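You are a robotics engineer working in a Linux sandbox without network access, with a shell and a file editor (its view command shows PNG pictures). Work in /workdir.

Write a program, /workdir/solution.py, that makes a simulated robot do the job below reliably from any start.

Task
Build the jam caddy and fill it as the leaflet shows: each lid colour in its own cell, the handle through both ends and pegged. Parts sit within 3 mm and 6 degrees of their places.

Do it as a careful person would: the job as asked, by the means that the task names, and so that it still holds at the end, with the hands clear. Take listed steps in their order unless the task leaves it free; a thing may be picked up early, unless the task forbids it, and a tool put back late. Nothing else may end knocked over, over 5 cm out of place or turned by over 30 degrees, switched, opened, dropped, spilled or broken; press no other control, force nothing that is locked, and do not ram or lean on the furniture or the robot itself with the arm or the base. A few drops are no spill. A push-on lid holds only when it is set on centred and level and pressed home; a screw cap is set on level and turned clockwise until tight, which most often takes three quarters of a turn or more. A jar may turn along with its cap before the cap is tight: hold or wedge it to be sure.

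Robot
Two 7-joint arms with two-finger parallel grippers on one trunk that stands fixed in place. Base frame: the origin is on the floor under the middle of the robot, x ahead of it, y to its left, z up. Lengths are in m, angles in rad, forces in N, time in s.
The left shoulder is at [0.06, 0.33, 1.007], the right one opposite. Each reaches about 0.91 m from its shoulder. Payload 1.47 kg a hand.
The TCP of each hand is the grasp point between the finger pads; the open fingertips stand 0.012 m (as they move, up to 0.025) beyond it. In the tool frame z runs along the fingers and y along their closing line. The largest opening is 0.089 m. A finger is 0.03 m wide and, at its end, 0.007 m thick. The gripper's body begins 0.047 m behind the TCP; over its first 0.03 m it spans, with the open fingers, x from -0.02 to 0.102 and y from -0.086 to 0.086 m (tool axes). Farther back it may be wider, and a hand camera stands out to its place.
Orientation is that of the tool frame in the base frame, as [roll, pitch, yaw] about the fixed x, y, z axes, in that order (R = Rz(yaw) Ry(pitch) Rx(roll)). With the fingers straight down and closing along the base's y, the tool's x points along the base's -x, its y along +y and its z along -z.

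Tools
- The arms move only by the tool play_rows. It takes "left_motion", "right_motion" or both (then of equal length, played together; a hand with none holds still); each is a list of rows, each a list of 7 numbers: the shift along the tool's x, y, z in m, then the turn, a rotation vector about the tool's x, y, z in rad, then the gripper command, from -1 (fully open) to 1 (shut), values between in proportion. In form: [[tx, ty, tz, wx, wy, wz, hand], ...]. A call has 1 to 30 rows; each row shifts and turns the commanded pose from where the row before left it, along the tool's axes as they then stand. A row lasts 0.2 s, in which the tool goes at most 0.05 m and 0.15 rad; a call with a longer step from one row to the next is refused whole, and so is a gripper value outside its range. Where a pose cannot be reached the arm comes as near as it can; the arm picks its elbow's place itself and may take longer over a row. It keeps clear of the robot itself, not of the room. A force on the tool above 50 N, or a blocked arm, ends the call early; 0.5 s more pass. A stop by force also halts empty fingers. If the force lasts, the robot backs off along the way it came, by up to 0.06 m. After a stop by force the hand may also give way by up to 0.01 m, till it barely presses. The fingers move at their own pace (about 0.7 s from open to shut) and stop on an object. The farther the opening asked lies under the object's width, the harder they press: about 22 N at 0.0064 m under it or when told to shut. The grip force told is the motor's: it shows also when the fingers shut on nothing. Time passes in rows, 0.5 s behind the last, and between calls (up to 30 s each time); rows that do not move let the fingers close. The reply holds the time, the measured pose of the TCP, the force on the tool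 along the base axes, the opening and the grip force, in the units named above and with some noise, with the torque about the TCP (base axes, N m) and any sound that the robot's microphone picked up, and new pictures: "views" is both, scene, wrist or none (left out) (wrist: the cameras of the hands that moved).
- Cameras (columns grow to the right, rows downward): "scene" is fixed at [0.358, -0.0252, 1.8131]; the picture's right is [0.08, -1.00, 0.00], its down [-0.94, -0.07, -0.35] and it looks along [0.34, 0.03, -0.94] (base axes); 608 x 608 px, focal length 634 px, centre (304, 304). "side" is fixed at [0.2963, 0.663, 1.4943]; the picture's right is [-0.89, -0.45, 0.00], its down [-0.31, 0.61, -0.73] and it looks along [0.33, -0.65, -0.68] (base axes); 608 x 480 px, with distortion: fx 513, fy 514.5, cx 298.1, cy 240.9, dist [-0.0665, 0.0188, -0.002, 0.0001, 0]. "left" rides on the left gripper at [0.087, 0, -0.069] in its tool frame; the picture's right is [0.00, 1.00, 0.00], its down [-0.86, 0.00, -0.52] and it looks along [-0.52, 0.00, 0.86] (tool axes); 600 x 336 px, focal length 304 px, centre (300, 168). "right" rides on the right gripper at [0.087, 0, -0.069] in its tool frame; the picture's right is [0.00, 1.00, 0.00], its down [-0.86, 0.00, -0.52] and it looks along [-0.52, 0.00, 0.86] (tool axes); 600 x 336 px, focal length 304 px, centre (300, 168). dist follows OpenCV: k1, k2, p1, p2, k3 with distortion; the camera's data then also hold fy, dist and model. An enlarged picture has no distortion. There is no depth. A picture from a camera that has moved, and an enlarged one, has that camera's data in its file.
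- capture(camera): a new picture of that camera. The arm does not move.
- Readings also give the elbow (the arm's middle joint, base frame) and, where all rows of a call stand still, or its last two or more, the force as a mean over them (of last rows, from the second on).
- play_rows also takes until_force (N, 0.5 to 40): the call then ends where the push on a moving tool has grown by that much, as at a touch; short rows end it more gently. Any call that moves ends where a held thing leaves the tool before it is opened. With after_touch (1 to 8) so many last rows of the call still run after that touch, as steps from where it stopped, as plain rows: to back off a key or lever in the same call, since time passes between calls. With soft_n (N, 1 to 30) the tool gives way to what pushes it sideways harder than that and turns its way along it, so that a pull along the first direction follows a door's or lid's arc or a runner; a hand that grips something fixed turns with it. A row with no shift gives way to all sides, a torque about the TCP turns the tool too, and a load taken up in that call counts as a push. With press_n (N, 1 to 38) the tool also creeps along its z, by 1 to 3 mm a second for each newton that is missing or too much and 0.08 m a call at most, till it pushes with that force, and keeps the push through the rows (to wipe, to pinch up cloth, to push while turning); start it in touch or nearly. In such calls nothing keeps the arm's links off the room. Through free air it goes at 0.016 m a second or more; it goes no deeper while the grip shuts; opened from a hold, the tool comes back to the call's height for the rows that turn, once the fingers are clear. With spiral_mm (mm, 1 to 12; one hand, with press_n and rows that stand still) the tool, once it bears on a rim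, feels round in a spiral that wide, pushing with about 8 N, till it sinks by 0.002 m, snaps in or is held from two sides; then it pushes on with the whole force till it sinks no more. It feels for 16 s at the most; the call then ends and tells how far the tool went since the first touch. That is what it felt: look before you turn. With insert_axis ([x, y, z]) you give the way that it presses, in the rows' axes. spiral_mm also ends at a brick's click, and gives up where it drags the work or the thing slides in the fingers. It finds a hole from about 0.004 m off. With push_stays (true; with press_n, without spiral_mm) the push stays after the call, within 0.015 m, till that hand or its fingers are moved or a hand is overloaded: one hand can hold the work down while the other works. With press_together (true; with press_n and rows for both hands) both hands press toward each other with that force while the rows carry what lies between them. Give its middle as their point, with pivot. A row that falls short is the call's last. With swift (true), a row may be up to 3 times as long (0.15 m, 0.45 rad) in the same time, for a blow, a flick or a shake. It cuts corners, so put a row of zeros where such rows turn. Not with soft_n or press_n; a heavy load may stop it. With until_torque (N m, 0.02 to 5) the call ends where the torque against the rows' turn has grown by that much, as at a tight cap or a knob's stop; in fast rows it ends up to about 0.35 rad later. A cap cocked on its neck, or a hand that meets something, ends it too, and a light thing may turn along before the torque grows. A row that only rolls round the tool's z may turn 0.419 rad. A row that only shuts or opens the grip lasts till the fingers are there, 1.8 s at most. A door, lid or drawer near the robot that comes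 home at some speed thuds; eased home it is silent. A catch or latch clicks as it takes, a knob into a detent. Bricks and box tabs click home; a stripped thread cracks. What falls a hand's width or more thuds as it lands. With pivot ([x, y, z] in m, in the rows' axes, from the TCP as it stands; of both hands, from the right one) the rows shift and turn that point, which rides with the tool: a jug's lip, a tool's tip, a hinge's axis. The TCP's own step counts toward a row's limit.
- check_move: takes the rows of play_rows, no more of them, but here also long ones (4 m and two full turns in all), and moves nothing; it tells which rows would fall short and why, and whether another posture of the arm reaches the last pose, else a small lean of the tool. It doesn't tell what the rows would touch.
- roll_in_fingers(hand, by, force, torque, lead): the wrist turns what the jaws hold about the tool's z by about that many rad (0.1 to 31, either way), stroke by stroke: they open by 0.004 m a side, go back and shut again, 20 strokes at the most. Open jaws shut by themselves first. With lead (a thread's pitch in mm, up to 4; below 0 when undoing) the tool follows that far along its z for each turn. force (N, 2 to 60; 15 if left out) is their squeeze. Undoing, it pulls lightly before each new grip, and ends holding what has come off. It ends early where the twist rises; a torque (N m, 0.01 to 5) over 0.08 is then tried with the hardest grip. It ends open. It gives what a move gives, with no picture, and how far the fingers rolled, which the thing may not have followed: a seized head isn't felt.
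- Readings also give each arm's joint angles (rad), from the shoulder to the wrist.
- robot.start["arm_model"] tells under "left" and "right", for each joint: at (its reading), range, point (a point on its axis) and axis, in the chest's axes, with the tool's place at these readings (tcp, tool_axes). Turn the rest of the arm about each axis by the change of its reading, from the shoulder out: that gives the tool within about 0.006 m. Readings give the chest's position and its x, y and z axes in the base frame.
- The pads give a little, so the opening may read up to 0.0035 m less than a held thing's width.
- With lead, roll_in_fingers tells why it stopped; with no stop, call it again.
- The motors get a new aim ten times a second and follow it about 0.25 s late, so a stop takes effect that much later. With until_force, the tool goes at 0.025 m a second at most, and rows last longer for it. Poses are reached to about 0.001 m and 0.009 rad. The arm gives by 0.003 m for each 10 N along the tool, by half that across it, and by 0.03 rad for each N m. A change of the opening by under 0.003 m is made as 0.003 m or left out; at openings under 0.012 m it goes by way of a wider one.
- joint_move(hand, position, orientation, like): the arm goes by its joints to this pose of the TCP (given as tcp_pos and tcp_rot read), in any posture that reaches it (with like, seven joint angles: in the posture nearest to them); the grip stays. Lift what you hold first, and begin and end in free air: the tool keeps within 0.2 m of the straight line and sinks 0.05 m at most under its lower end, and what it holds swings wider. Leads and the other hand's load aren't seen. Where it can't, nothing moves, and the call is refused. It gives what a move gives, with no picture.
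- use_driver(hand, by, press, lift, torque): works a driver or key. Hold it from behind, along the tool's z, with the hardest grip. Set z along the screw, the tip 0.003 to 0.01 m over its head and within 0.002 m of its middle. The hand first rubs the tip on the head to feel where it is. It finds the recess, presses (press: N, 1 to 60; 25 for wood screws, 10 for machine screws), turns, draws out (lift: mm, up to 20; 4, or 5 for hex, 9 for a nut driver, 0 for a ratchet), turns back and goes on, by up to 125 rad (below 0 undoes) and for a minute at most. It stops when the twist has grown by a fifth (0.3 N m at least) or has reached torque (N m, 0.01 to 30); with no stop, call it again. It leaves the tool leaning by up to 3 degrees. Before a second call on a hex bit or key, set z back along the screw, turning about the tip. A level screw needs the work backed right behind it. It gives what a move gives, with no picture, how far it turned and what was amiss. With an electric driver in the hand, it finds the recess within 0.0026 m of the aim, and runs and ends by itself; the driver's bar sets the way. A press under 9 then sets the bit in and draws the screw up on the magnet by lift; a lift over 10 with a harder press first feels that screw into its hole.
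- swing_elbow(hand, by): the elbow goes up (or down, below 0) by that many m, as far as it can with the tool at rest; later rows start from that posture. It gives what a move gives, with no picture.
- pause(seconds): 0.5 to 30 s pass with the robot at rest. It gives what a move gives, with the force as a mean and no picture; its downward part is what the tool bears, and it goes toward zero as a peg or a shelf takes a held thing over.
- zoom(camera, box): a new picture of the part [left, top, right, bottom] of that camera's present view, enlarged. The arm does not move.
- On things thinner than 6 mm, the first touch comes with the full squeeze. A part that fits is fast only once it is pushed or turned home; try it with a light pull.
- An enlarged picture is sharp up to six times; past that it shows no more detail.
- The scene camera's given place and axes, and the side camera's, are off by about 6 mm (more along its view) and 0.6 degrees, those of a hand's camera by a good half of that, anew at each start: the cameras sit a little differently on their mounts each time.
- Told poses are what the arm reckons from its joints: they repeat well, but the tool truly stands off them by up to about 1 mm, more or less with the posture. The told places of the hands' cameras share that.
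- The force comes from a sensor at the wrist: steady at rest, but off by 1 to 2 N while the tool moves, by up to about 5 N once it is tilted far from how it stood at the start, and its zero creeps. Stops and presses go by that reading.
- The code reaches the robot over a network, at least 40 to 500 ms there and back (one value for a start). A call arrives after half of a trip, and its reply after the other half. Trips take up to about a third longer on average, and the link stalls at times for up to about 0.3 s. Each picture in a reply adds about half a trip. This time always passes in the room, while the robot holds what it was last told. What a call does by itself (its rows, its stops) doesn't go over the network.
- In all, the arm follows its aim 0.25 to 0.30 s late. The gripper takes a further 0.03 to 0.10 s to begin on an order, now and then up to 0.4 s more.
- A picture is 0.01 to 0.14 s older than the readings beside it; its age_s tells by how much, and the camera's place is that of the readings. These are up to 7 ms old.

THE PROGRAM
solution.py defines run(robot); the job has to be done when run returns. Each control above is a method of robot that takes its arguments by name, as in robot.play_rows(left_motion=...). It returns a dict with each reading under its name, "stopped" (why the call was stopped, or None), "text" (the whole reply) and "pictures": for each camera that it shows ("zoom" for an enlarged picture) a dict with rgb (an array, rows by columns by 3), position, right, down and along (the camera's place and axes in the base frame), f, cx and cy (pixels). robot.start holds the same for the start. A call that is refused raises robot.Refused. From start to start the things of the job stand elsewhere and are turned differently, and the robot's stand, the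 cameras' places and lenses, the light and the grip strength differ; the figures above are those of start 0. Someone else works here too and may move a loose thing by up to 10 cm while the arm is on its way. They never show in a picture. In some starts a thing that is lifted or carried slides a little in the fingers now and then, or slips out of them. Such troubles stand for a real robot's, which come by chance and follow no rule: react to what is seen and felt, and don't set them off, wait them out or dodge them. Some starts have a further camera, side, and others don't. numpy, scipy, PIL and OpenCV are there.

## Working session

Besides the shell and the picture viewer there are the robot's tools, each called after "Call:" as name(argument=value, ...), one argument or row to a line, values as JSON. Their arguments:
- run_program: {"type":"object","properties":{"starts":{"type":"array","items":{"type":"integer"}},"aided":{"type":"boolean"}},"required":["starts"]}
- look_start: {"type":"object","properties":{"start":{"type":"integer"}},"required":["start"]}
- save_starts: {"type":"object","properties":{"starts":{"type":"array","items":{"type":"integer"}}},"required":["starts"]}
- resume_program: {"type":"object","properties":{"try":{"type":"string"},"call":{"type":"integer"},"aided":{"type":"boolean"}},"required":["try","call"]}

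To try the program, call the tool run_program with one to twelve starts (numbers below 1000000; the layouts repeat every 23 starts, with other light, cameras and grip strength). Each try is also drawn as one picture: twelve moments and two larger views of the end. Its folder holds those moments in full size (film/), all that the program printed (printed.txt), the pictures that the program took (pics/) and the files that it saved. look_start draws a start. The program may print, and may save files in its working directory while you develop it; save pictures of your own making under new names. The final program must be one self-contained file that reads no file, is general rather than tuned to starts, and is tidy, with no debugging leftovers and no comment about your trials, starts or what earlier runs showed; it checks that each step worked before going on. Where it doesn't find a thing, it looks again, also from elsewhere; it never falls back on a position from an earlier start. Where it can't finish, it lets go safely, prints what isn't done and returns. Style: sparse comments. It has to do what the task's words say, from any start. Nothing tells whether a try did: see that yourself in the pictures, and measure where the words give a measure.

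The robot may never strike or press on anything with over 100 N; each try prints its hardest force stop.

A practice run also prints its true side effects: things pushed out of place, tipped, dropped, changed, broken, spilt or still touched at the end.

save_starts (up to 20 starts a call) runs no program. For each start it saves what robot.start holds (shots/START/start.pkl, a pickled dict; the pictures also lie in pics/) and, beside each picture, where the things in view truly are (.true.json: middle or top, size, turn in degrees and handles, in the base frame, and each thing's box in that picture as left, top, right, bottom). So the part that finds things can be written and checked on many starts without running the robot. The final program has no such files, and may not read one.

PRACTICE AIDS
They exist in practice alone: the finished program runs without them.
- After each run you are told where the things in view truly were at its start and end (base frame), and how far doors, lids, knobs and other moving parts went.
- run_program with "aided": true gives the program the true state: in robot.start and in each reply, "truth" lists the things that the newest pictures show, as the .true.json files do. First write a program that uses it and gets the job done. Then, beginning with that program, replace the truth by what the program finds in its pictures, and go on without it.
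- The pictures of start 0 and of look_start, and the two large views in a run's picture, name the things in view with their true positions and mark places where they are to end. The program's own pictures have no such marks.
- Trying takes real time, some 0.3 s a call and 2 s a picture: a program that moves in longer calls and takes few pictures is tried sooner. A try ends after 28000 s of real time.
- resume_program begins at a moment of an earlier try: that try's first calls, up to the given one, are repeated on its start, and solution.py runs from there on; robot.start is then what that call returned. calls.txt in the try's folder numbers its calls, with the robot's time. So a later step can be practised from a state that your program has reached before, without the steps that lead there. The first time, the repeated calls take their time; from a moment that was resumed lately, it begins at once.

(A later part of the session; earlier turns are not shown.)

```bash
cd /workdir && wc -l src/*.py && ls
```

```text
  267 src/1_geometry.py
  341 src/2_vision.py
  209 src/3_arm.py
  177 src/4_world.py
  786 src/5_job.py
  152 src/9_dev.py
 1932 total
build.sh
dev
fit001.pkl
keep
pics
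runs
shots
solution.py
src
start0
```

```bash
cd /workdir && cat src/5_job.py
```

```text
# ---------------------------------------------------------------- grasps

# Width between the pads, then the choices: fingertip height, offset along the thing, lean of the hand.
GRASPS = {
    "slat": (6.8, (15,), (0,), (25, 20, 15, 30)),
    "long divider": (11.8, (15,), (0, -8), (20, 15, 25)),
    "short divider": (5.8, (15,), (31, 27, 35), (20, 15, 25)),
    "jar": (45.0, (43, 46, 48), (0,), (10, 0, 20)),
    "handle": (16.0, (-2, 2), (95,), (10, 0, 20)),
    "peg": (14.0, (24, 26), (0, 6), (20, 10, 30)),
}
TOP, FLANK, BOTTOM = 0, 1, 2


def grasp(width, height, offset, lean):
    """The tool's pose in the axes of a thing that it pinches across x."""
    height += 15.5 * np.sin(np.radians(abs(lean)))
    return shift(0, offset, height) @ tool(90, lean) @ shift(z=-tip_reach(width))


def grasps(kind, side):
    """The width and the tool's pose, in the thing's axes, of each grasp from that side of it."""
    if side == TOP:
        width, *choices = GRASPS[kind]
        return [(width, grasp(width, *choice)) for choice in itertools.product(*choices)]
    if kind in ROUND:
        width, height, depth = (46.0, 19, 10) if kind == "jar" else (6.0, 3, 3)
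        return [(width, shift(z=height) @ tool(90, s * 90 * side + lean) @ shift(z=depth - tip_reach(width)))
                for lean in (0, 12, -12) for s in BOTH]
    thick, length, high = np.ptp(SHAPES[kind].corners, axis=0)
    width, depth = (high, thick) if side == FLANK else (thick, high)
    return [(width, shift(z=high / 2) @ turn(y=s * 90 * side) @ grasp(width, max(1 - depth / 2, -8), offset, lean))
            for offset in (length / 2 - 17, 17 - length / 2, 0) for lean in (0, 10) for s in BOTH]


def spins(kind):
    """The turns that leave a thing looking the same."""
    return [turn(z=a) for a in range(0, 360, 15 if kind in ROUND else 180)]


def cheapest(options):
    return min(options, key=lambda option: option[0], default=(np.inf,))


# ---------------------------------------------------------------- the job

# Heights over its goal: where a thing is aimed from, and where it meets a rim.
RIMS = {"slat": (42, 38), "long divider": (42, 38), "short divider": (38, 34, NOTCH_Z), "jar": (44, 36), "peg": (27, 21)}
# How far short of its goal a thing is first let go.
SHORT = {"handle": (0, -18, 0), "peg": (0, 0, 10)}
NUDGES = ((1, 0), (-1, 0), (0, 1), (0, -1), (1, 1), (-1, -1), (-1, 1), (1, -1), (2, 0), (-2, 0), (0, 2), (0, -2))
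# The two directions in which the nudges go.
LEVEL, UPRIGHT, SIDEWAYS = np.array([((1, 0, 0), (0, 1, 0)), ((1, 0, 0), (0, 0, 1)), ((0, 1, 0), (0, 0.5, 0))])
TRAVEL_Z = BOARD_Z + PEAK + 25
WORKPLACE = (-180, 0, 0)
USELESS, IN_PLACE = 9.0, 4.0


class Job:
    def __init__(self, robot):
        self.rig = Rig(robot)
        self.hands = self.left, self.right = tuple(self.rig.hands.values())
        self.world, self.racks, self.parts, self.done = [], {}, [], []
        self.board = self.frame = None
        self.earlier = 3 * [None]

    def other(self, hand):
        return self.right if hand is self.left else self.left

    def nearest_hand(self, point):
        return self.left if point[1] > self.frame.pose[1, 3] else self.right

    def place(self, thing):
        if thing.parent is None:
            return thing.pose
        if isinstance(thing.parent, str):
            return self.rig.hands[thing.parent].pose @ thing.pose
        return self.place(thing.parent) @ thing.pose

    def attach(self, thing, parent):
        pose = self.place(thing)
        thing.pose, thing.parent = inv(self.place(parent)) @ pose if parent else pose, parent

    def lose(self, thing):
        self.attach(thing, None)
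        self.world.remove(thing)

    def misfit(self, thing):
        """How far a thing is from its goal, and the spin that brings its axes round to the goal's."""
        off = inv(self.place(thing.base) @ thing.goal) @ self.place(thing)
        spin = turn(z=-(heading(off) if thing.kind in ROUND else 180 * round(heading(off) / 180)))
        return apart(thing.shape, off @ spin, np.eye(4)), spin

    # ------------------------------------------------------------ planning

    def clearance(self, shape, T, thing=None):
        """The room round a shape at T. The board's height is well known, so it may come closer."""
        return min(gap(shape, T, SURROUNDINGS, self.board.pose),
                   *(gap(shape, T, o.shape, self.place(o)) + 3 * (o is self.board) for o in self.world if o is not thing))

    def strain(self, hand, T, opening, thing=None):
        """How awkward a pose of the hand is, by reach, wrist, slant, nearness to the wall and clearance."""
        spare, outward = hand.spare_reach(T), -apply(inv(self.board.pose) @ T, (0, 0, -WRIST_BACK))[1]
        cost = sum(max(0, excess) ** 2 for excess in (
            (45 - spare) / 14, (14 - spare) / 2, (abs(hand.wrist_turn(T)) - 95) / 24,
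            (abs(heading(T) % 360 - 180) - 140) / 8, (30 - hand.wrist_bend(T)) / 5, (134 - tilt(T)) / 3.5,
            (outward - 400) / 18))
        if cost < USELESS:
            cost += (max(0, 5 - self.clearance(hand_at(opening), T, thing)) / 1.6) ** 2
        return cost

    def post(self, hand, thing):
        """Where the hand's camera sees the other hand set the thing in."""
        aside = hand.sign * (70 if thing.kind == "short divider" else np.clip(1.4 * thing.goal[1, 3] * hand.sign, 0, 140))
        middle = self.frame.pose[:3, 3]
        return camera_at(middle + (-140, 210 * hand.sign + aside, 275), middle + (0, aside / 2, 60), -70 * hand.sign)

    def ending(self, hand, thing, width, H):
        """The strain of setting the thing in with this grasp, its goal spun to suit, and the tool there."""
        options, post = [], self.post(self.other(hand), thing)
        for goal in (thing.goal @ spin for spin in spins(thing.kind)):
            T = self.place(thing.base) @ shift(*SHORT.get(thing.kind, (0, 0, 0))) @ goal @ H
            cost = self.strain(hand, T, width + 8, thing)
            if thing.kind == "handle" and (hand is self.left or (goal @ H)[1, 3] > -80):
                cost = np.inf
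            if cost < USELESS:
                room = min(gap(hand_at(OPEN), raised(T, z), hand_at(OPEN), post) for z in (50, 110))
                cost += (max(0, 25 - room) / 8) ** 2
            options.append((cost, goal, T))
        return cheapest(options)

    def choose(self, thing):
        """Hand, width, tool and thing in tool for the easiest pick, if possible one that suits the goal too."""
        hands = sorted(self.hands, key=lambda hand: -hand.sign * (thing.pose[1, 3] - self.frame.pose[1, 3]))
        rolls = (0,) if thing.kind in ROUND else (0, 5, -5)
        for (side, direct), hand in itertools.product(((TOP, 1), (TOP, 0), (FLANK, 0), (BOTTOM, 0)), hands):
            options = []
            for rank, (width, H) in enumerate(grasps(thing.kind, side)):
                end, _, liked = self.ending(hand, thing, width, H) if direct else (0, None, tool(180))
                if end < USELESS:
                    cost, T = cheapest(
                        (self.strain(hand, T, width + 16, thing) + abs(roll) / 4 + 1 - T[:3, 2] @ liked[:3, 2]
                         + abs(heading(T) % 360 - heading(liked) % 360) / 300, T)
                        for spin in spins(thing.kind) for roll in rolls
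                        for T in [thing.pose @ spin @ shift(z=6) @ turn(y=roll) @ shift(z=-6) @ H])
                    if cost < USELESS - 1:
                        options.append((max(cost, end) + 0.3 * min(cost, end) + 0.05 * rank, hand, width, T, inv(H)))
                    if cheapest(options)[0] < 0.6:
                        break
            cost, *best = cheapest(options)
            if cost < USELESS + 2:
                return best
        return None

    def choose_anyhow(self, thing):
        """Hand, width, tool and thing in tool for a pinch from above, however askew or far off the thing lies."""
        x, y, _ = thing.pose[:3, 2 if thing.kind in ROUND else 1]
        axes = shift(*apply(thing.pose, thing.shape.middle)) @ turn(z=np.degrees(np.arctan2(-x, y)))
        options, skin = [], apply(inv(axes) @ thing.pose, thing.shape.skin)
        for offset, spin, roll, lean in itertools.product(span(skin[:, 1].max() + 4, 8), range(0, 360, 90),
                                                          (0, 15, -15), span(40, 20)):
            centre = shift(y=offset) @ turn(z=spin)
            near = apply(inv(centre), skin)
            near = near[np.abs(near[:, 1]) < 15]
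            for height in np.arange(near[:, 2].min() + 1, near[:, 2].mean(), 5) if len(near) else ():
                tip = centre @ shift(z=height + 15.5 * np.sin(np.radians(abs(lean))) + abs(roll) / 3)
                tip = tip @ turn(y=roll) @ tool(90, lean)
                P = apply(inv(tip), skin)
                within = P[(np.abs(P[:, 0]) < 13) & (P[:, 2] < -2.5), 1]
                touched = P[(np.abs(P[:, 0]) < 18) & (P[:, 2] < 2), 1]
                if len(within) and np.ptp(touched) - 2 < np.ptp(within) < 65:
                    width, middle = np.ptp(within), (within.min() + within.max()) / 2
                    cost = (abs(offset) / 30 + (height - near[:, 2].min()) / 5 + (lean / 30) ** 2 + abs(roll) / 8
                            + spin % 180 / 45)
                    options += [(cost + abs(aside) / 8, width, axes @ tip @ shift(0, middle + aside, -tip_reach(width)))
                                for aside in span(4, 4)]
        best = (USELESS + 6,)
        for (cost, width, T), hand in itertools.product(sorted(options, key=lambda option: option[0]), self.hands):
            if cost < best[0]:
                best = cheapest([best, (cost + self.strain(hand, T, width + 12), hand, width, T, inv(T) @ thing.pose)])
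        if len(best) == 1:
            raise Trouble(f"there is no way to take the {thing.name}")
        return best[1:]

    def meeting(self, giver, thing):
        """Where the held thing is to be for the other hand to take it, and that hand's width and grasp."""
        taker, S, options = self.other(giver), inv(thing.pose), []
        middle = shift(self.frame.pose[0, 3], self.frame.pose[1, 3], TRAVEL_Z + 70)
        for side in (TOP, FLANK):
            for width, plain in grasps(thing.kind, side):
                end = min(self.ending(taker, thing, width, plain)[0], 20) if side == TOP else 40
                for H in (spin @ plain for spin in spins(thing.kind)):
                    up = -S[:3, 2] - H[:3, 2]
                    room = min(gap(hand_at(giver.opening + 12), S @ shift(z=-a), hand_at(width + 16), H @ shift(z=-b))
                               for a, b in ((0, 0), (0, 35), (35, 0))) if norm(up) > 1.1 else 0
                    if room > 3:
                        ahead = unit(np.cross(H[:3, 2] - S[:3, 2] + (S - H)[:3, 3] / 300, up)) * giver.sign
                        axes = np.eye(4)
                        axes[:3, :3] = ahead, np.cross(unit(up), ahead), unit(up)
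                        for angle in span(45, 15):
                            M = middle @ turn(z=angle) @ axes @ shift(*-(S + H)[:3, 3] / 2)
                            cost = max(self.strain(h, M @ G, width, thing) for h, G in ((giver, S), (taker, H)))
                            if cost < USELESS:
                                options.append((cost + end + (angle / 25) ** 2 + 20 / room, M, width, H))
        return cheapest(options)[1:]

    # ------------------------------------------------------------ moving

    def on_own_side(self, hand, T):
        return hand.sign * (T[1, 3] - self.frame.pose[1, 3]) > 100

    def above(self, hand, T):
        body = [hand_at(0).corners, hand_at(OPEN).corners]
        if hand.load:
            body.append(apply(hand.load.pose, hand.load.shape.corners))
        return hand.within_reach(raised(T, max(0.0, TRAVEL_Z - apply(T, np.vstack(body))[:, 2].min())))

    def roomy(self, hand, T):
        """Whether the hand can come down to T without feeling its way."""
        return tilt(T) > 148 and self.clearance(hand_at(hand.opening), T, hand.load) > 10

    def travel(self, hand, T):
        """Go to T over the top of everything."""
        hand.tuck()
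        if apart(hand_at(0), hand.pose, T) < 25:
            hand.move(T)
        else:
            start, stride = self.above(hand, hand.aim), 30 if hand.load else 45
            across = [self.above(hand, S) for S in steps_between(start, self.above(hand, T), 0.9 * stride)]
            if self.roomy(hand, T) or across[-1][2, 3] < T[2, 3] + 5:
                hand.move(start, *across, T, stride=stride)
            elif hand.move(start, *across, stride=stride):
                hand.move(T, guard=8)
            hand.tuck()
        if norm((hand.pose - T)[:3, 3]) > 15:
            raise Trouble(f"the {hand.side} hand does not get where it is sent")
        hand.aim = shift(*(hand.pose - hand.aim)[:3, 3]) @ hand.aim

    def park(self, hand):
        """Take the hand out of the way, and what it holds to a place over the board."""
        T = shift(400, 150 * hand.sign, 850) @ tool(180 - 90 * hand.sign)
        if hand.load:
            place = apply(self.board.pose, (-170, 230 * hand.sign, 0)) - hand.aim[:3, 3]
            self.travel(hand, self.above(hand, shift(*place) @ hand.aim))
        elif apart(hand_at(0), hand.pose, T) > 20:
            if hand.pose[0, 3] > 500 and abs(hand.joints[6]) < 2.3:
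                self.travel(hand, self.above(hand, T))
            elif hand.pose[0, 3] > 500:
                hand.move(raised(hand.aim, max(0.0, 980 - hand.aim[2, 3])), guard=10)
                hand.repose(raised(T, 130))
            if not hand.repose(T):
                self.travel(hand, T)

    def watch(self, hand, thing):
        T = self.post(hand, thing)
        if apart(hand_at(0), hand.pose, T) > 20:
            self.travel(hand, T)

    # ------------------------------------------------------------ seeing

    def thirds(self):
        """Overlapping pictures of the table, with both hands out of them."""
        for hand in self.hands:
            self.park(hand)
        return [self.rig.look("scene", apply(self.board.pose, box(-280, 80, y - 260, y + 260, 0, 40)))
                for y in span(260, 260)]

    def circle(self, hand, point, sides=4):
        """Pictures of a point from several sides."""
        views = []
        for yaw, lean, distance in ((90, 42, 270), (100, 0, 230), (180, 20, 200), (255, 10, 230))[:sides]:
            T = tool(yaw * hand.sign, lean)
            T = shift(*(point - apply(T @ HAND_CAMERA, (0, 0, distance)))) @ T
            T = self.above(hand, T)
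            while gap(hand_at(OPEN), T, SURROUNDINGS, self.board.pose) < 25:
                T = shift(*(10 * unit(np.array([550, 0]) - T[:2, 3]))) @ T
            if hand.wrist_bend(T) > 12:
                self.travel(hand, T)
                views.append(self.rig.look(hand.side))
        return views

    def survey(self):
        """Find the board and the frame with the scene camera."""
< truncated lines 284-459 >
...           if not hand.move(raised(hand.aim, 25), stride=8, guard=12):
                    self.release(hand, None)
                    break
                hand.move(hand.within_reach(raised(hand.aim, 50)), stride=20)
                thing.misses = 0
                if choice:
                    return hand
                self.set_down(hand)
                self.locate(thing)
            else:
                thing.misses += 1
        self.lose(thing)
        raise Trouble(f"the fingers do not get hold of the {thing.name}")

    def hand_over(self, giver, thing, M, width, H):
        """Pass the held thing to the other hand, which takes it from a better side. Returns that hand."""
        taker = self.other(giver)
        self.park(taker)
        self.travel(giver, M @ inv(thing.pose))
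        taker.grip(width + 16)
        self.travel(taker, M @ H @ shift(z=-90))
        views = [self.rig.look(hand.side) for hand in self.hands]
        views.append(self.rig.look("scene", apply(M, thing.shape.corners)))
        seen = scan(views, thing, self.world, span(6, 1.5), span(12, 1.5), span(6, 1.5), 0, 0, 0)
        settle(views, thing, self.world, [(thing.pose, COARSE), (seen, FINE)], 6 * (2,))
        T = self.place(thing) @ H
        taker.move(T @ shift(z=-45))
        if not (taker.move(T, guard=4) and taker.pinch(width)):
            taker.move(T @ shift(z=-90))
            self.park(taker)
            raise Trouble(f"the {thing.name} does not pass to the other hand")
        giver.load = None
        taker.hold(thing, inv(H))
        giver.grip(giver.opening + 12)
        giver.move(giver.aim @ shift(z=-90), stride=15)
        self.park(giver)
        giver.grip(OPEN)
        return taker

    def fetch(self, thing):
        """Get the thing into a hand that can set it in. Returns the hand and the goal, spun to suit."""
        hand = self.rig.hands.get(thing.parent) or self.take(thing)
        for _ in range(4):
            cost, goal, _ = self.ending(hand, thing, hand.width, inv(thing.pose))
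            if cost < USELESS + 5:
                if not self.on_own_side(hand, hand.pose):
                    self.park(hand)
                self.watch(self.other(hand), thing)
                return hand, goal
            meeting = self.meeting(hand, thing)
            if not meeting:
                break
            hand = self.hand_over(hand, thing, *meeting)
        self.set_down(hand)
        raise Trouble(f"the {thing.name} is not the right way up")

    # ------------------------------------------------------------ setting in

    def line_up(self, hand, thing, where, way=-UP, point=(0, 0, 0)):
        """Look and correct until the held thing stands at where(), judged at that point of it."""
        for _ in range(3):
            self.inspect(hand, thing)
            off = apart(thing.shape, self.place(thing), where())
            if off > 2.5:
                hand.move(where() @ inv(thing.pose), guard=5)
            hand.trim(where() @ inv(thing.pose), apply(thing.pose, point), way)
            if off < 4:
                break

    def ease(self, hand, way, lead, across):
        """Feel the held thing past a rim that lies lead ahead; where it catches, try beside."""
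        calm, origin = hand.feel(), hand.pose[:3, 3]
        nudges, depth, clear = iter(NUDGES), lead + 2, 0
        while clear < 2:
            arrived = hand.step(way * round(depth - (hand.pose[:3, 3] - origin) @ way), stride=3, guard=3, rest=3)
            if arrived and (calm - hand.force) @ way < 0.7:
                clear, depth = clear + 1, depth + 2
                continue
            nudge = next(nudges, None)
            if nudge is None:
                return False
            back = hand.aim if arrived else shift(*(-2 * way)) @ hand.aim
            aside = (origin + nudge @ across - hand.pose[:3, 3]) * across.any(0)
            hand.move(back, shift(*aside) @ back)
            clear = -1
        return True

    def seat(self, hand, thing, goal):
        """Lower the held thing into its place. The long divider passes between the ends askew."""
        entry, *rims = RIMS[thing.kind]
        last, swing = SHORT.get(thing.kind, (0, 0, 0))[2], 22 * (thing.kind == "long divider")

        def over(height, angle=0.0):
            return self.place(thing.base) @ raised(goal, height) @ turn(z=angle)

        def level():
            return (inv(over(0)) @ self.place(thing))[2, 3]

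        self.travel(hand, self.above(hand, over(entry, swing) @ inv(thing.pose)))
        self.inspect(hand, thing)
        hand.move(over(110 if swing else entry + 20, swing) @ inv(thing.pose))
        hand.move(over(entry + 1, swing) @ inv(thing.pose), guard=5)
        if swing:
            self.inspect(hand, thing)
            hand.move(over(entry + 1) @ inv(thing.pose), guard=5)
        for _ in range(2):
            self.line_up(hand, thing, lambda: over(entry))
            if all(self.ease(hand, -UP, round(level() - rim), SIDEWAYS if rim == NOTCH_Z else LEVEL) for rim in rims):
                hand.step(UP * (last - level() - (0 if last else 3)), stride=10, guard=6)
                if level() < last + 2.5:
                    return
            hand.step(UP * (entry + 3 - level()), stride=10)
        raise Trouble(f"the {thing.name} does not go in")

    def release(self, hand, parent):
        thing, hand.load = hand.load, None
        self.attach(thing, parent)
        hand.grip(hand.opening + 8)
        hand.move(hand.within_reach(withdrawn(hand.aim, 50)), stride=15)
        hand.grip(OPEN)

    def thread(self, bar):
        """Pass the handle through both ends from the right. Returns the hand."""
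        hand, goal = self.right, bar.goal

        def short_by(distance):
            return self.frame.pose @ shift(y=-distance) @ goal

        def to_go():
            return -(inv(self.frame.pose) @ self.place(bar))[1, 3]

        def push(distance, **options):
            return hand.step(self.frame.pose[:3, 1] * distance, stride=5, **options)

        hole = apply(inv(self.place(bar)) @ self.frame.pose, (0, -GABLE_OUT, HOLE_Z)) - bar.shape.middle
        if hand.load or norm(hole[::2]) > 6 or abs(hole[1]) > 119:
            hand, goal = self.fetch(bar)
            self.travel(hand, short_by(119 + GABLE_OUT + 25) @ inv(bar.pose))
            self.inspect(hand, bar)
        else:
            bar.pose = bar.pose @ self.misfit(bar)[1]
            self.take_end(bar)
            hand.move(short_by(to_go()) @ inv(bar.pose), guard=8)
        tip = apply(inv(goal), (0, 119, HOLE_Z))
        try:
            for face in (119 + GABLE_OUT, 119 - GABLE_IN):
                for attempt in range(4):
                    if to_go() < face - 3:
                        break
                    if attempt == 3:
                        raise Trouble("the handle does not go through")
                    hand.move(short_by(face + 6) @ inv(bar.pose), stride=10, guard=8)
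                    self.line_up(hand, bar, lambda: short_by(face + 4), self.frame.pose[:3, 1], tip)
                    if self.ease(hand, self.frame.pose[:3, 1], round(to_go() - face + 2), UPRIGHT):
                        break
                    push(to_go() - face - 6)
        except Trouble:
            if hand.load:
                push(to_go() - 119 - GABLE_OUT - 15, guard=10)
            raise
        room = -GABLE_OUT - 20 - apply(inv(self.frame.pose) @ hand.pose, (0, 0, tip_reach(16)))[1]
        if room < to_go():
            push(room, guard=8)
            self.release(hand, self.frame)
            self.take_end(bar)
        for _ in range(4):
            push(round(to_go()), guard=10)
            self.inspect(hand, bar)
            if abs(to_go()) < 0.7:
                break
        self.release(hand, self.frame)
        return hand

    def take_end(self, bar):
        """Pinch the right end of the handle where it stands out of the frame."""
        hand = self.right
        self.watch(self.left, bar)
        T = self.place(bar) @ self.misfit(bar)[1] @ turn(z=180) @ grasp(16.0, -2, 115, 10)
        self.travel(hand, raised(T, 40))
        hand.grip(30)
        if not (hand.move(T, guard=6) and hand.pinch(16.0)):
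            raise Trouble("the handle's end is not between the fingers")
        hand.hold(bar, inv(hand.pose) @ self.place(bar))

    def press_home(self, hand, peg):
        """Push on the head of a peg that stands in its hole."""
        top = shift(*apply(self.place(peg.base) @ peg.goal, (0, 0, PEG_H)))
        poses = [top @ tool(yaw, lean) @ shift(z=-tip_reach(0)) for lean in (5, 15, 25) for yaw in range(90, 271, 15)]
        _, T = cheapest((self.strain(hand, T, 0, peg) + abs(wrap(heading(T) - heading(hand.aim))) / 90, T) for T in poses)
        hand.grip(0)
        hand.move(self.above(hand, hand.aim), self.above(hand, T), raised(T, 15))
        hand.move(raised(T, -4), stride=5, guard=12)
        hand.move(hand.within_reach(raised(hand.aim, 50)), stride=15)
        hand.grip(OPEN)
        peg.pose, peg.parent = peg.goal, peg.base

    def set_in(self, thing):
        """Bring a part to its goal from wherever it is, and see that it sits there."""
        if thing not in self.world:
            self.locate(thing)
        off = self.misfit(thing)[0] if thing.parent is None else np.inf
        if off > IN_PLACE:
            hand = self.left
            if thing.kind == "handle":
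                hand = self.thread(thing)
            elif not (thing.kind == "peg" and off < 12):
                hand, goal = self.fetch(thing)
                self.seat(hand, thing, goal)
                self.release(hand, thing.base)
            if thing.kind == "peg":
                self.press_home(hand, thing)
            self.watch(self.other(hand), thing)
            self.inspect(hand, thing)
            if self.misfit(thing)[0] > IN_PLACE:
                raise Trouble(f"the {thing.name} does not sit in its place")
        thing.pose = thing.pose @ self.misfit(thing)[1]
        self.attach(thing, self.frame)
        self.done.append(thing)

    # ------------------------------------------------------------ the whole

    def prepare(self):
        """Find everything, fetch the frame, and list the parts with their goals in the leaflet's order."""
        for mount in self.rig.mounts.values():
            mount.pose = np.eye(4)
        self.survey()
        plan = self.read_leaflet()
        self.draw_frame_near()
        for hand in sorted(self.hands, key=lambda hand: -hand.pose[0, 3]):
            self.calibrate(hand)
        self.calibrate_scene()
        self.draw_frame_near()
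        things, parts = self.find_parts(), []

        def add(name, base, goal):
            thing = next(t for t in things if t.name == name and t not in parts)
            thing.base, thing.goal = base, goal
            parts.append(thing)
            return thing

        for side in BOTH:
            add("slat", self.frame, shift(side * SLAT_X, 0, FLOOR))
        spine = add("long divider", self.frame, shift(z=FLOOR))
        for side in BOTH:
            add("short divider", spine, shift(y=-side * NOTCH_Y) @ turn(z=90))
        for (row, column), colour in plan.items():
            add(f"{colour} jar", self.frame, shift((2 * row - 1) * CELL_X, (column - 1) * CELL_Y, FLOOR))
        bar = add("handle", self.frame, shift(z=HOLE_Z - 8))
        for side in BOTH:
            add("peg", bar, shift(0, side * PEG_Y, 16 - PEG_SHAFT))
        self.parts = parts

    def clear_hands(self):
        """Note what has fallen, and take both hands up and out of the way."""
        for thing in [t for t in self.world if t.parent and t not in (*self.done, self.left.load, self.right.load)]:
            self.lose(thing)
        for hand in sorted(self.hands, key=lambda hand: hand.pose[2, 3]):
            if not hand.load:
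                hand.grip(max(hand.opening + 8, 20))
            if hand.pose[0, 3] > 500 and not hand.move(self.above(hand, hand.aim), guard=10):
                raise Trouble(f"the {hand.side} hand does not come free")
            self.park(hand)
            if not hand.load:
                hand.grip(OPEN)

    def set_down(self, hand):
        """Put what the hand holds on a free spot of the board, where it is left to settle as it will."""
        thing, options = hand.load, []
        corners = apply(self.place(thing), thing.shape.corners)
        from_foot = shift(*-corners.mean(0)[:2], -corners[:, 2].min()) @ hand.pose
        others = [(o.shape, self.place(o)) for o in self.world if o not in (thing, self.board)]
        for x, y, yaw in itertools.product(range(-220, 0, 20), range(-420, 421, 20), (90, 135, 180, 225, 270)):
            T = self.board.pose @ shift(x, y) @ turn(z=yaw - heading(from_foot)) @ from_foot
            placed = T @ thing.pose
            if hand.spare_reach(T) > 30 and apply(inv(self.board.pose) @ placed, thing.shape.corners)[:, 0].min() > -245:
                crowding = sum(30 - gap(thing.shape, placed, *other) for other in others)
                stretch = max(0, 50 - hand.spare_reach(shift(*T[:3, 3]) @ POINT_DOWN))
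                options.append((crowding / 4 + stretch / 10 + abs(y - 200 * hand.sign) / 200, T))
        _, T = cheapest((cost + self.strain(hand, raised(T, 5), hand.opening + 8, thing), T)
                        for cost, T in sorted(options, key=lambda option: option[0])[:150])
        self.park(self.other(hand))
        self.travel(hand, raised(T, 40))
        hand.move(raised(T, -25), guard=4)
        self.release(hand, None)
        self.lose(thing)

    def insist(self, step, *arguments):
        for attempts_left in range(5, -1, -1):
            try:
                if attempts_left < 5:
                    self.clear_hands()
                    if self.parts:
                        self.check_frame()
                return step(*arguments)
            except Trouble as trouble:
                if not attempts_left:
                    raise
                print(f"Trying again: {trouble}.")

    def finish(self):
        """Leave nothing in the hands, and the hands clear."""
        for hand in self.hands:
            try:
                if hand.load:
                    self.clear_hands()
                    self.set_down(hand)
            except Trouble:
                if hand.load:
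                    self.release(hand, None)
        self.clear_hands()

    def run(self):
        try:
            self.insist(self.prepare)
            for part in self.parts:
                self.insist(self.set_in, part)
            print("The caddy is built and filled.")
        except Exception as error:
            names = [part.name for part in self.parts if part not in self.done] or ["every part"]
            print(f"Not done, because {error}. Still to be set in: {', '.join(names)}.")
        try:
            self.finish()
        except Trouble as trouble:
            print(f"The hands are not clear: {trouble}.")


def run(robot):
    Job(robot).run()
```

```bash
cd /workdir && sed -n 283,462p src/5_job.py
```

```text
        """Find the board and the frame with the scene camera."""
        for hand in self.hands[::-1]:
            self.park(hand)
        self.board = Thing("board", shift(790, 0, BOARD_Z), "cream")
        _, self.board.pose = match(self.rig.look("scene"), self.board, [], [self.board.pose], 150, span(8, 1), 3.0)[0]
        self.frame = Thing("frame", self.board.pose, "wood")
        self.world = [self.board, self.frame]
        search(self.thirds(), self.frame, self.world)

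    def find_parts(self):
        things, views = [Thing(kind, self.frame.pose, colour) for kind, colour in PARTS], self.thirds()
        for thing in things:
            if search(views, thing, self.world):
                self.world.append(thing)
        for thing in things:
            if thing not in self.world:
                self.locate(thing)
        self.racks = {t: Thing("holder", t.pose, shape=HOLDERS[t.kind]) for t in things if t.kind in HOLDERS}
        self.world += self.racks.values()
        self.earlier = views
        return sorted(things, key=lambda thing: thing.pose[0, 3])

    def read_leaflet(self):
        leaflet = apply(self.board.pose, box(50, 250, -250, 200, 0, 150))
        plan = read_plan(self.rig.look("scene", leaflet), self.board.pose)
        for y in (-100, 0):
            if not plan:
                eye, target = apply(self.board.pose, [(-110, y, 300), (110, y, 60)])
                self.travel(self.right, self.right.within_reach(camera_at(eye, target, 290)))
                plan = read_plan(self.rig.look("right"), self.board.pose)
        if not plan:
            raise Trouble("the leaflet cannot be read")
        return plan

    def calibrate(self, hand):
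        """Find how the hand's camera sits, from views of the frame."""
        views = self.circle(hand, self.frame.pose[:3, 3] + 60 * UP)
        self.frame.pose = raised(self.frame.pose, BOARD_Z - self.frame.pose[2, 3])
        free = {self.frame: (6, 6, 0.2, 0, 0, 3), self.rig.mounts[hand.side]: HAND_MOUNT}
        fit(views, [self.frame], self.world, free, COARSE)
        share, _ = fit(views, [self.frame], self.world, free | {v: OWN_VIEW for v in views})[self.frame]
        if share < 0.65:
            raise Trouble("the frame does not match its pictures")
        self.park(hand)

    def calibrate_scene(self):
        """Find how the scene camera sits, and correct what it showed of the board."""
        frame, mount = self.frame, self.rig.mounts["scene"]
        view = self.rig.look("scene", apply(frame.pose, 1.3 * frame.shape.corners))
        error = shift(*(frame.pose - scan([view], frame, self.world, span(45, 1.5), span(45, 1.5), 0, 0, 0, 0))[:3, 3])
        mount.pose, self.board.pose = inv(view.told) @ error @ view.pose, error @ self.board.pose
        if fit([view], [frame], self.world, {mount: SCENE_MOUNT}, COARSE)[frame][0] < 0.6:
            raise Trouble("the frame does not match its picture")

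    def check_frame(self):
        """Find the frame again, and bring it back if it has been moved and its ends are free."""
        frame = self.frame
        view = self.rig.look("scene", apply(frame.pose, box(-180, 180, -210, 210, 0, PEAK)))
        for reach, angle in ((12, 4), (110, 30)):
            start = scan([view], frame, self.world, span(reach, 2), span(reach, 2), 0, 0, 0, span(angle, 1.5))
            if settle([view], frame, self.world, [(frame.pose, FINE), (start, COARSE)], ON_BOARD)[0] > 0.55:
                if all(thing.kind != "handle" for thing in self.done):
                    self.draw_frame_near(20)
                return
        raise Trouble("the frame is not to be seen")

    def lookouts(self, last):
        """Pictures to search, each with an earlier one if there is any: the scene camera's, then the hands'."""
        yield zip(self.thirds(), self.earlier)
        points = apply(self.board.pose, [(-110, y, 0) for y in (-330, -140, 140, 330)])
        for point in sorted(points, key=lambda point: norm(point - last)):
            hand = self.nearest_hand(point)
            views = self.circle(hand, point, 2)
            self.park(hand)
            yield [(view, None) for view in views]

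    def locate(self, thing):
        """Search for a thing that has fallen or was not seen, however it lies."""
        last, tried = thing.pose, []
        for pictures in self.lookouts(last[:3, 3]):
            found = [stray for view, before in pictures for stray in strays(view, thing, self.world, before)]
            for _, point, view, pixels in sorted(found, key=lambda stray: -stray[0])[:4]:
                if all(norm(point - other) > 30 for other in tried):
                    tried.append(point)
                    hand = self.nearest_hand(point)
                    views = self.circle(hand, point) + [view]
                    self.park(hand)
                    if recognise(views, thing, self.world, pixels):
                        return self.world.append(thing)
        thing.pose = last
        raise Trouble(f"the {thing.name} is not to be found")

    def inspect(self, hand, thing):
        """Measure the frame and a thing held over it or set in it, with three cameras."""
        points = np.vstack([apply(self.place(t), t.shape.corners) for t in (thing, self.frame)])
        views = [self.rig.look(hand.side), self.rig.look(self.other(hand).side, points), self.rig.look("scene", points)]
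        free = {self.frame: (2, 2, 0.3, 0, 0, 1.5), thing: IN_HAND if thing is hand.load else IN_CADDY}
        if thing.base is not self.frame:
            free[thing.base] = (0.5, 1, 0.5, 0.3, 1, 0.3) if thing.kind == "peg" else (0.5, 0.5, 0.1, 0, 0.5, 0.3)
        settle(views, self.frame, self.world, [(self.frame.pose, FINE), (self.frame.pose, COARSE)], free[self.frame])
        starts = [(thing.pose, FINE), (thing.pose, COARSE)]
        if thing is hand.load:
            starts.append((scan(views, thing, self.world, 0, span(21, 1.5), span(14, 2), span(14, 2), 0, 0), FINE))
        settle(views, thing, self.world, starts, free[thing])
        tally = fit(views, list(free), self.world, free | dict(zip(views, (OWN_VIEW, FAR_VIEW, FAR_VIEW))))
        if tally[self.frame][0] < 0.5:
            raise Trouble("the frame is not where it was")
        if tally[thing][0] < 0.45:
            raise Trouble(f"the {thing.name} is not where it should be")

    # ------------------------------------------------------------ taking

    def approach(self, hand, thing, width, T, play, loosely=False):
        """Look at a loose thing from above and from near by, and pinch it. T is the tool for where it was last seen."""
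        planned = thing.pose
        posts = [hand.within_reach(withdrawn(T, distance)) for distance in range(75, 176, 20)]
        self.travel(hand, next((S for S in posts if self.clearance(hand_at(hand.opening), S) > 10), posts[-1]))
        view = self.rig.look(hand.side)
        if not (sight(view, thing, self.world, 30) or sight(view, thing, self.world, 130)):
            if thing is not self.frame:
                self.lose(thing)
            raise Trouble(f"the {thing.name} is not to be seen")
        if thing.kind in ROUND:
            thing.pose = shift(*(thing.pose - planned)[:3, 3]) @ planned
        if apart(thing.shape, planned, thing.pose) > 20:
            return False
        rack = self.racks.pop(thing, None)
        if rack and norm((rack.pose - thing.pose)[:3, 3]) < 20:
            rack.pose = thing.pose
        T, seen = thing.pose @ inv(planned) @ T, thing.pose
        hand.grip(width + play)
        hand.move(withdrawn(T, 35), guard=None if self.roomy(hand, withdrawn(T, 35)) else 6)
        if not sight(self.rig.look(hand.side), thing, self.world):
            hand.move(hand.within_reach(withdrawn(T, 75)))
            if not sight(self.rig.look(hand.side), thing, self.world):
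                return False
        hand.move(T, guard=6)
        if norm((hand.pose - T)[:3, 3]) < 3.5 and hand.pinch(width, loosely):
            thing.pose = seen
            return True
        hand.move(hand.within_reach(withdrawn(hand.aim, 50)), stride=15)
        return False

    def draw_frame_near(self, tolerance=13):
        """Slide the frame to the near edge of the board, where both hands reach all of it."""
        frame, goal = self.frame, shift(*apply(self.board.pose, WORKPLACE))
        for _ in range(6):
            frame.pose = frame.pose @ turn(z=180 * round(heading(frame.pose) / 180))
            if apart(frame.shape, frame.pose, goal) < tolerance:
                return
            _, hand, H = cheapest((-min(40, hand.spare_reach(frame.pose @ H)), hand, H)
                                  for lean in (20, 30, 40, 50) for hand in self.hands if not hand.load
                                  for H in [shift(0, 89.3 * hand.sign, PEAK) @ tool(180, lean)])
            self.park(self.other(hand))
            if self.approach(hand, frame, 7.9, frame.pose @ H, play=37):
                end = shift(*goal[:2, 3], frame.pose[2, 3])
                hand.move(*(T @ inv(frame.pose) @ hand.aim for T in (shift(0.7 * (frame.pose - end)[0, 3]) @ end, end)),
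                          stride=12)
                frame.pose = end
                hand.grip(30)
                hand.move(raised(hand.aim, 70))
                hand.grip(OPEN)
                sight(self.rig.look(hand.side), frame, self.world, 30)
        raise Trouble("the frame cannot be brought within reach")

    def take(self, thing):
        """Pick a loose thing up; one that lies awkwardly is first moved to a free spot. Returns the hand."""
        for _ in range(3):
            choice = self.choose(thing) if thing.misses < 4 else None
            hand, width, T, held = choice or self.choose_anyhow(thing)
            if self.on_own_side(hand, T):
                self.watch(self.other(hand), thing)
            else:
                self.park(self.other(hand))
            if self.approach(hand, thing, width, T, 16 if choice else 12, loosely=not choice):
                hand.hold(thing, held)
                if not hand.move(raised(hand.aim, 25), stride=8, guard=12):
                    self.release(hand, None)
                    break
                hand.move(hand.within_reach(raised(hand.aim, 50)), stride=20)
```

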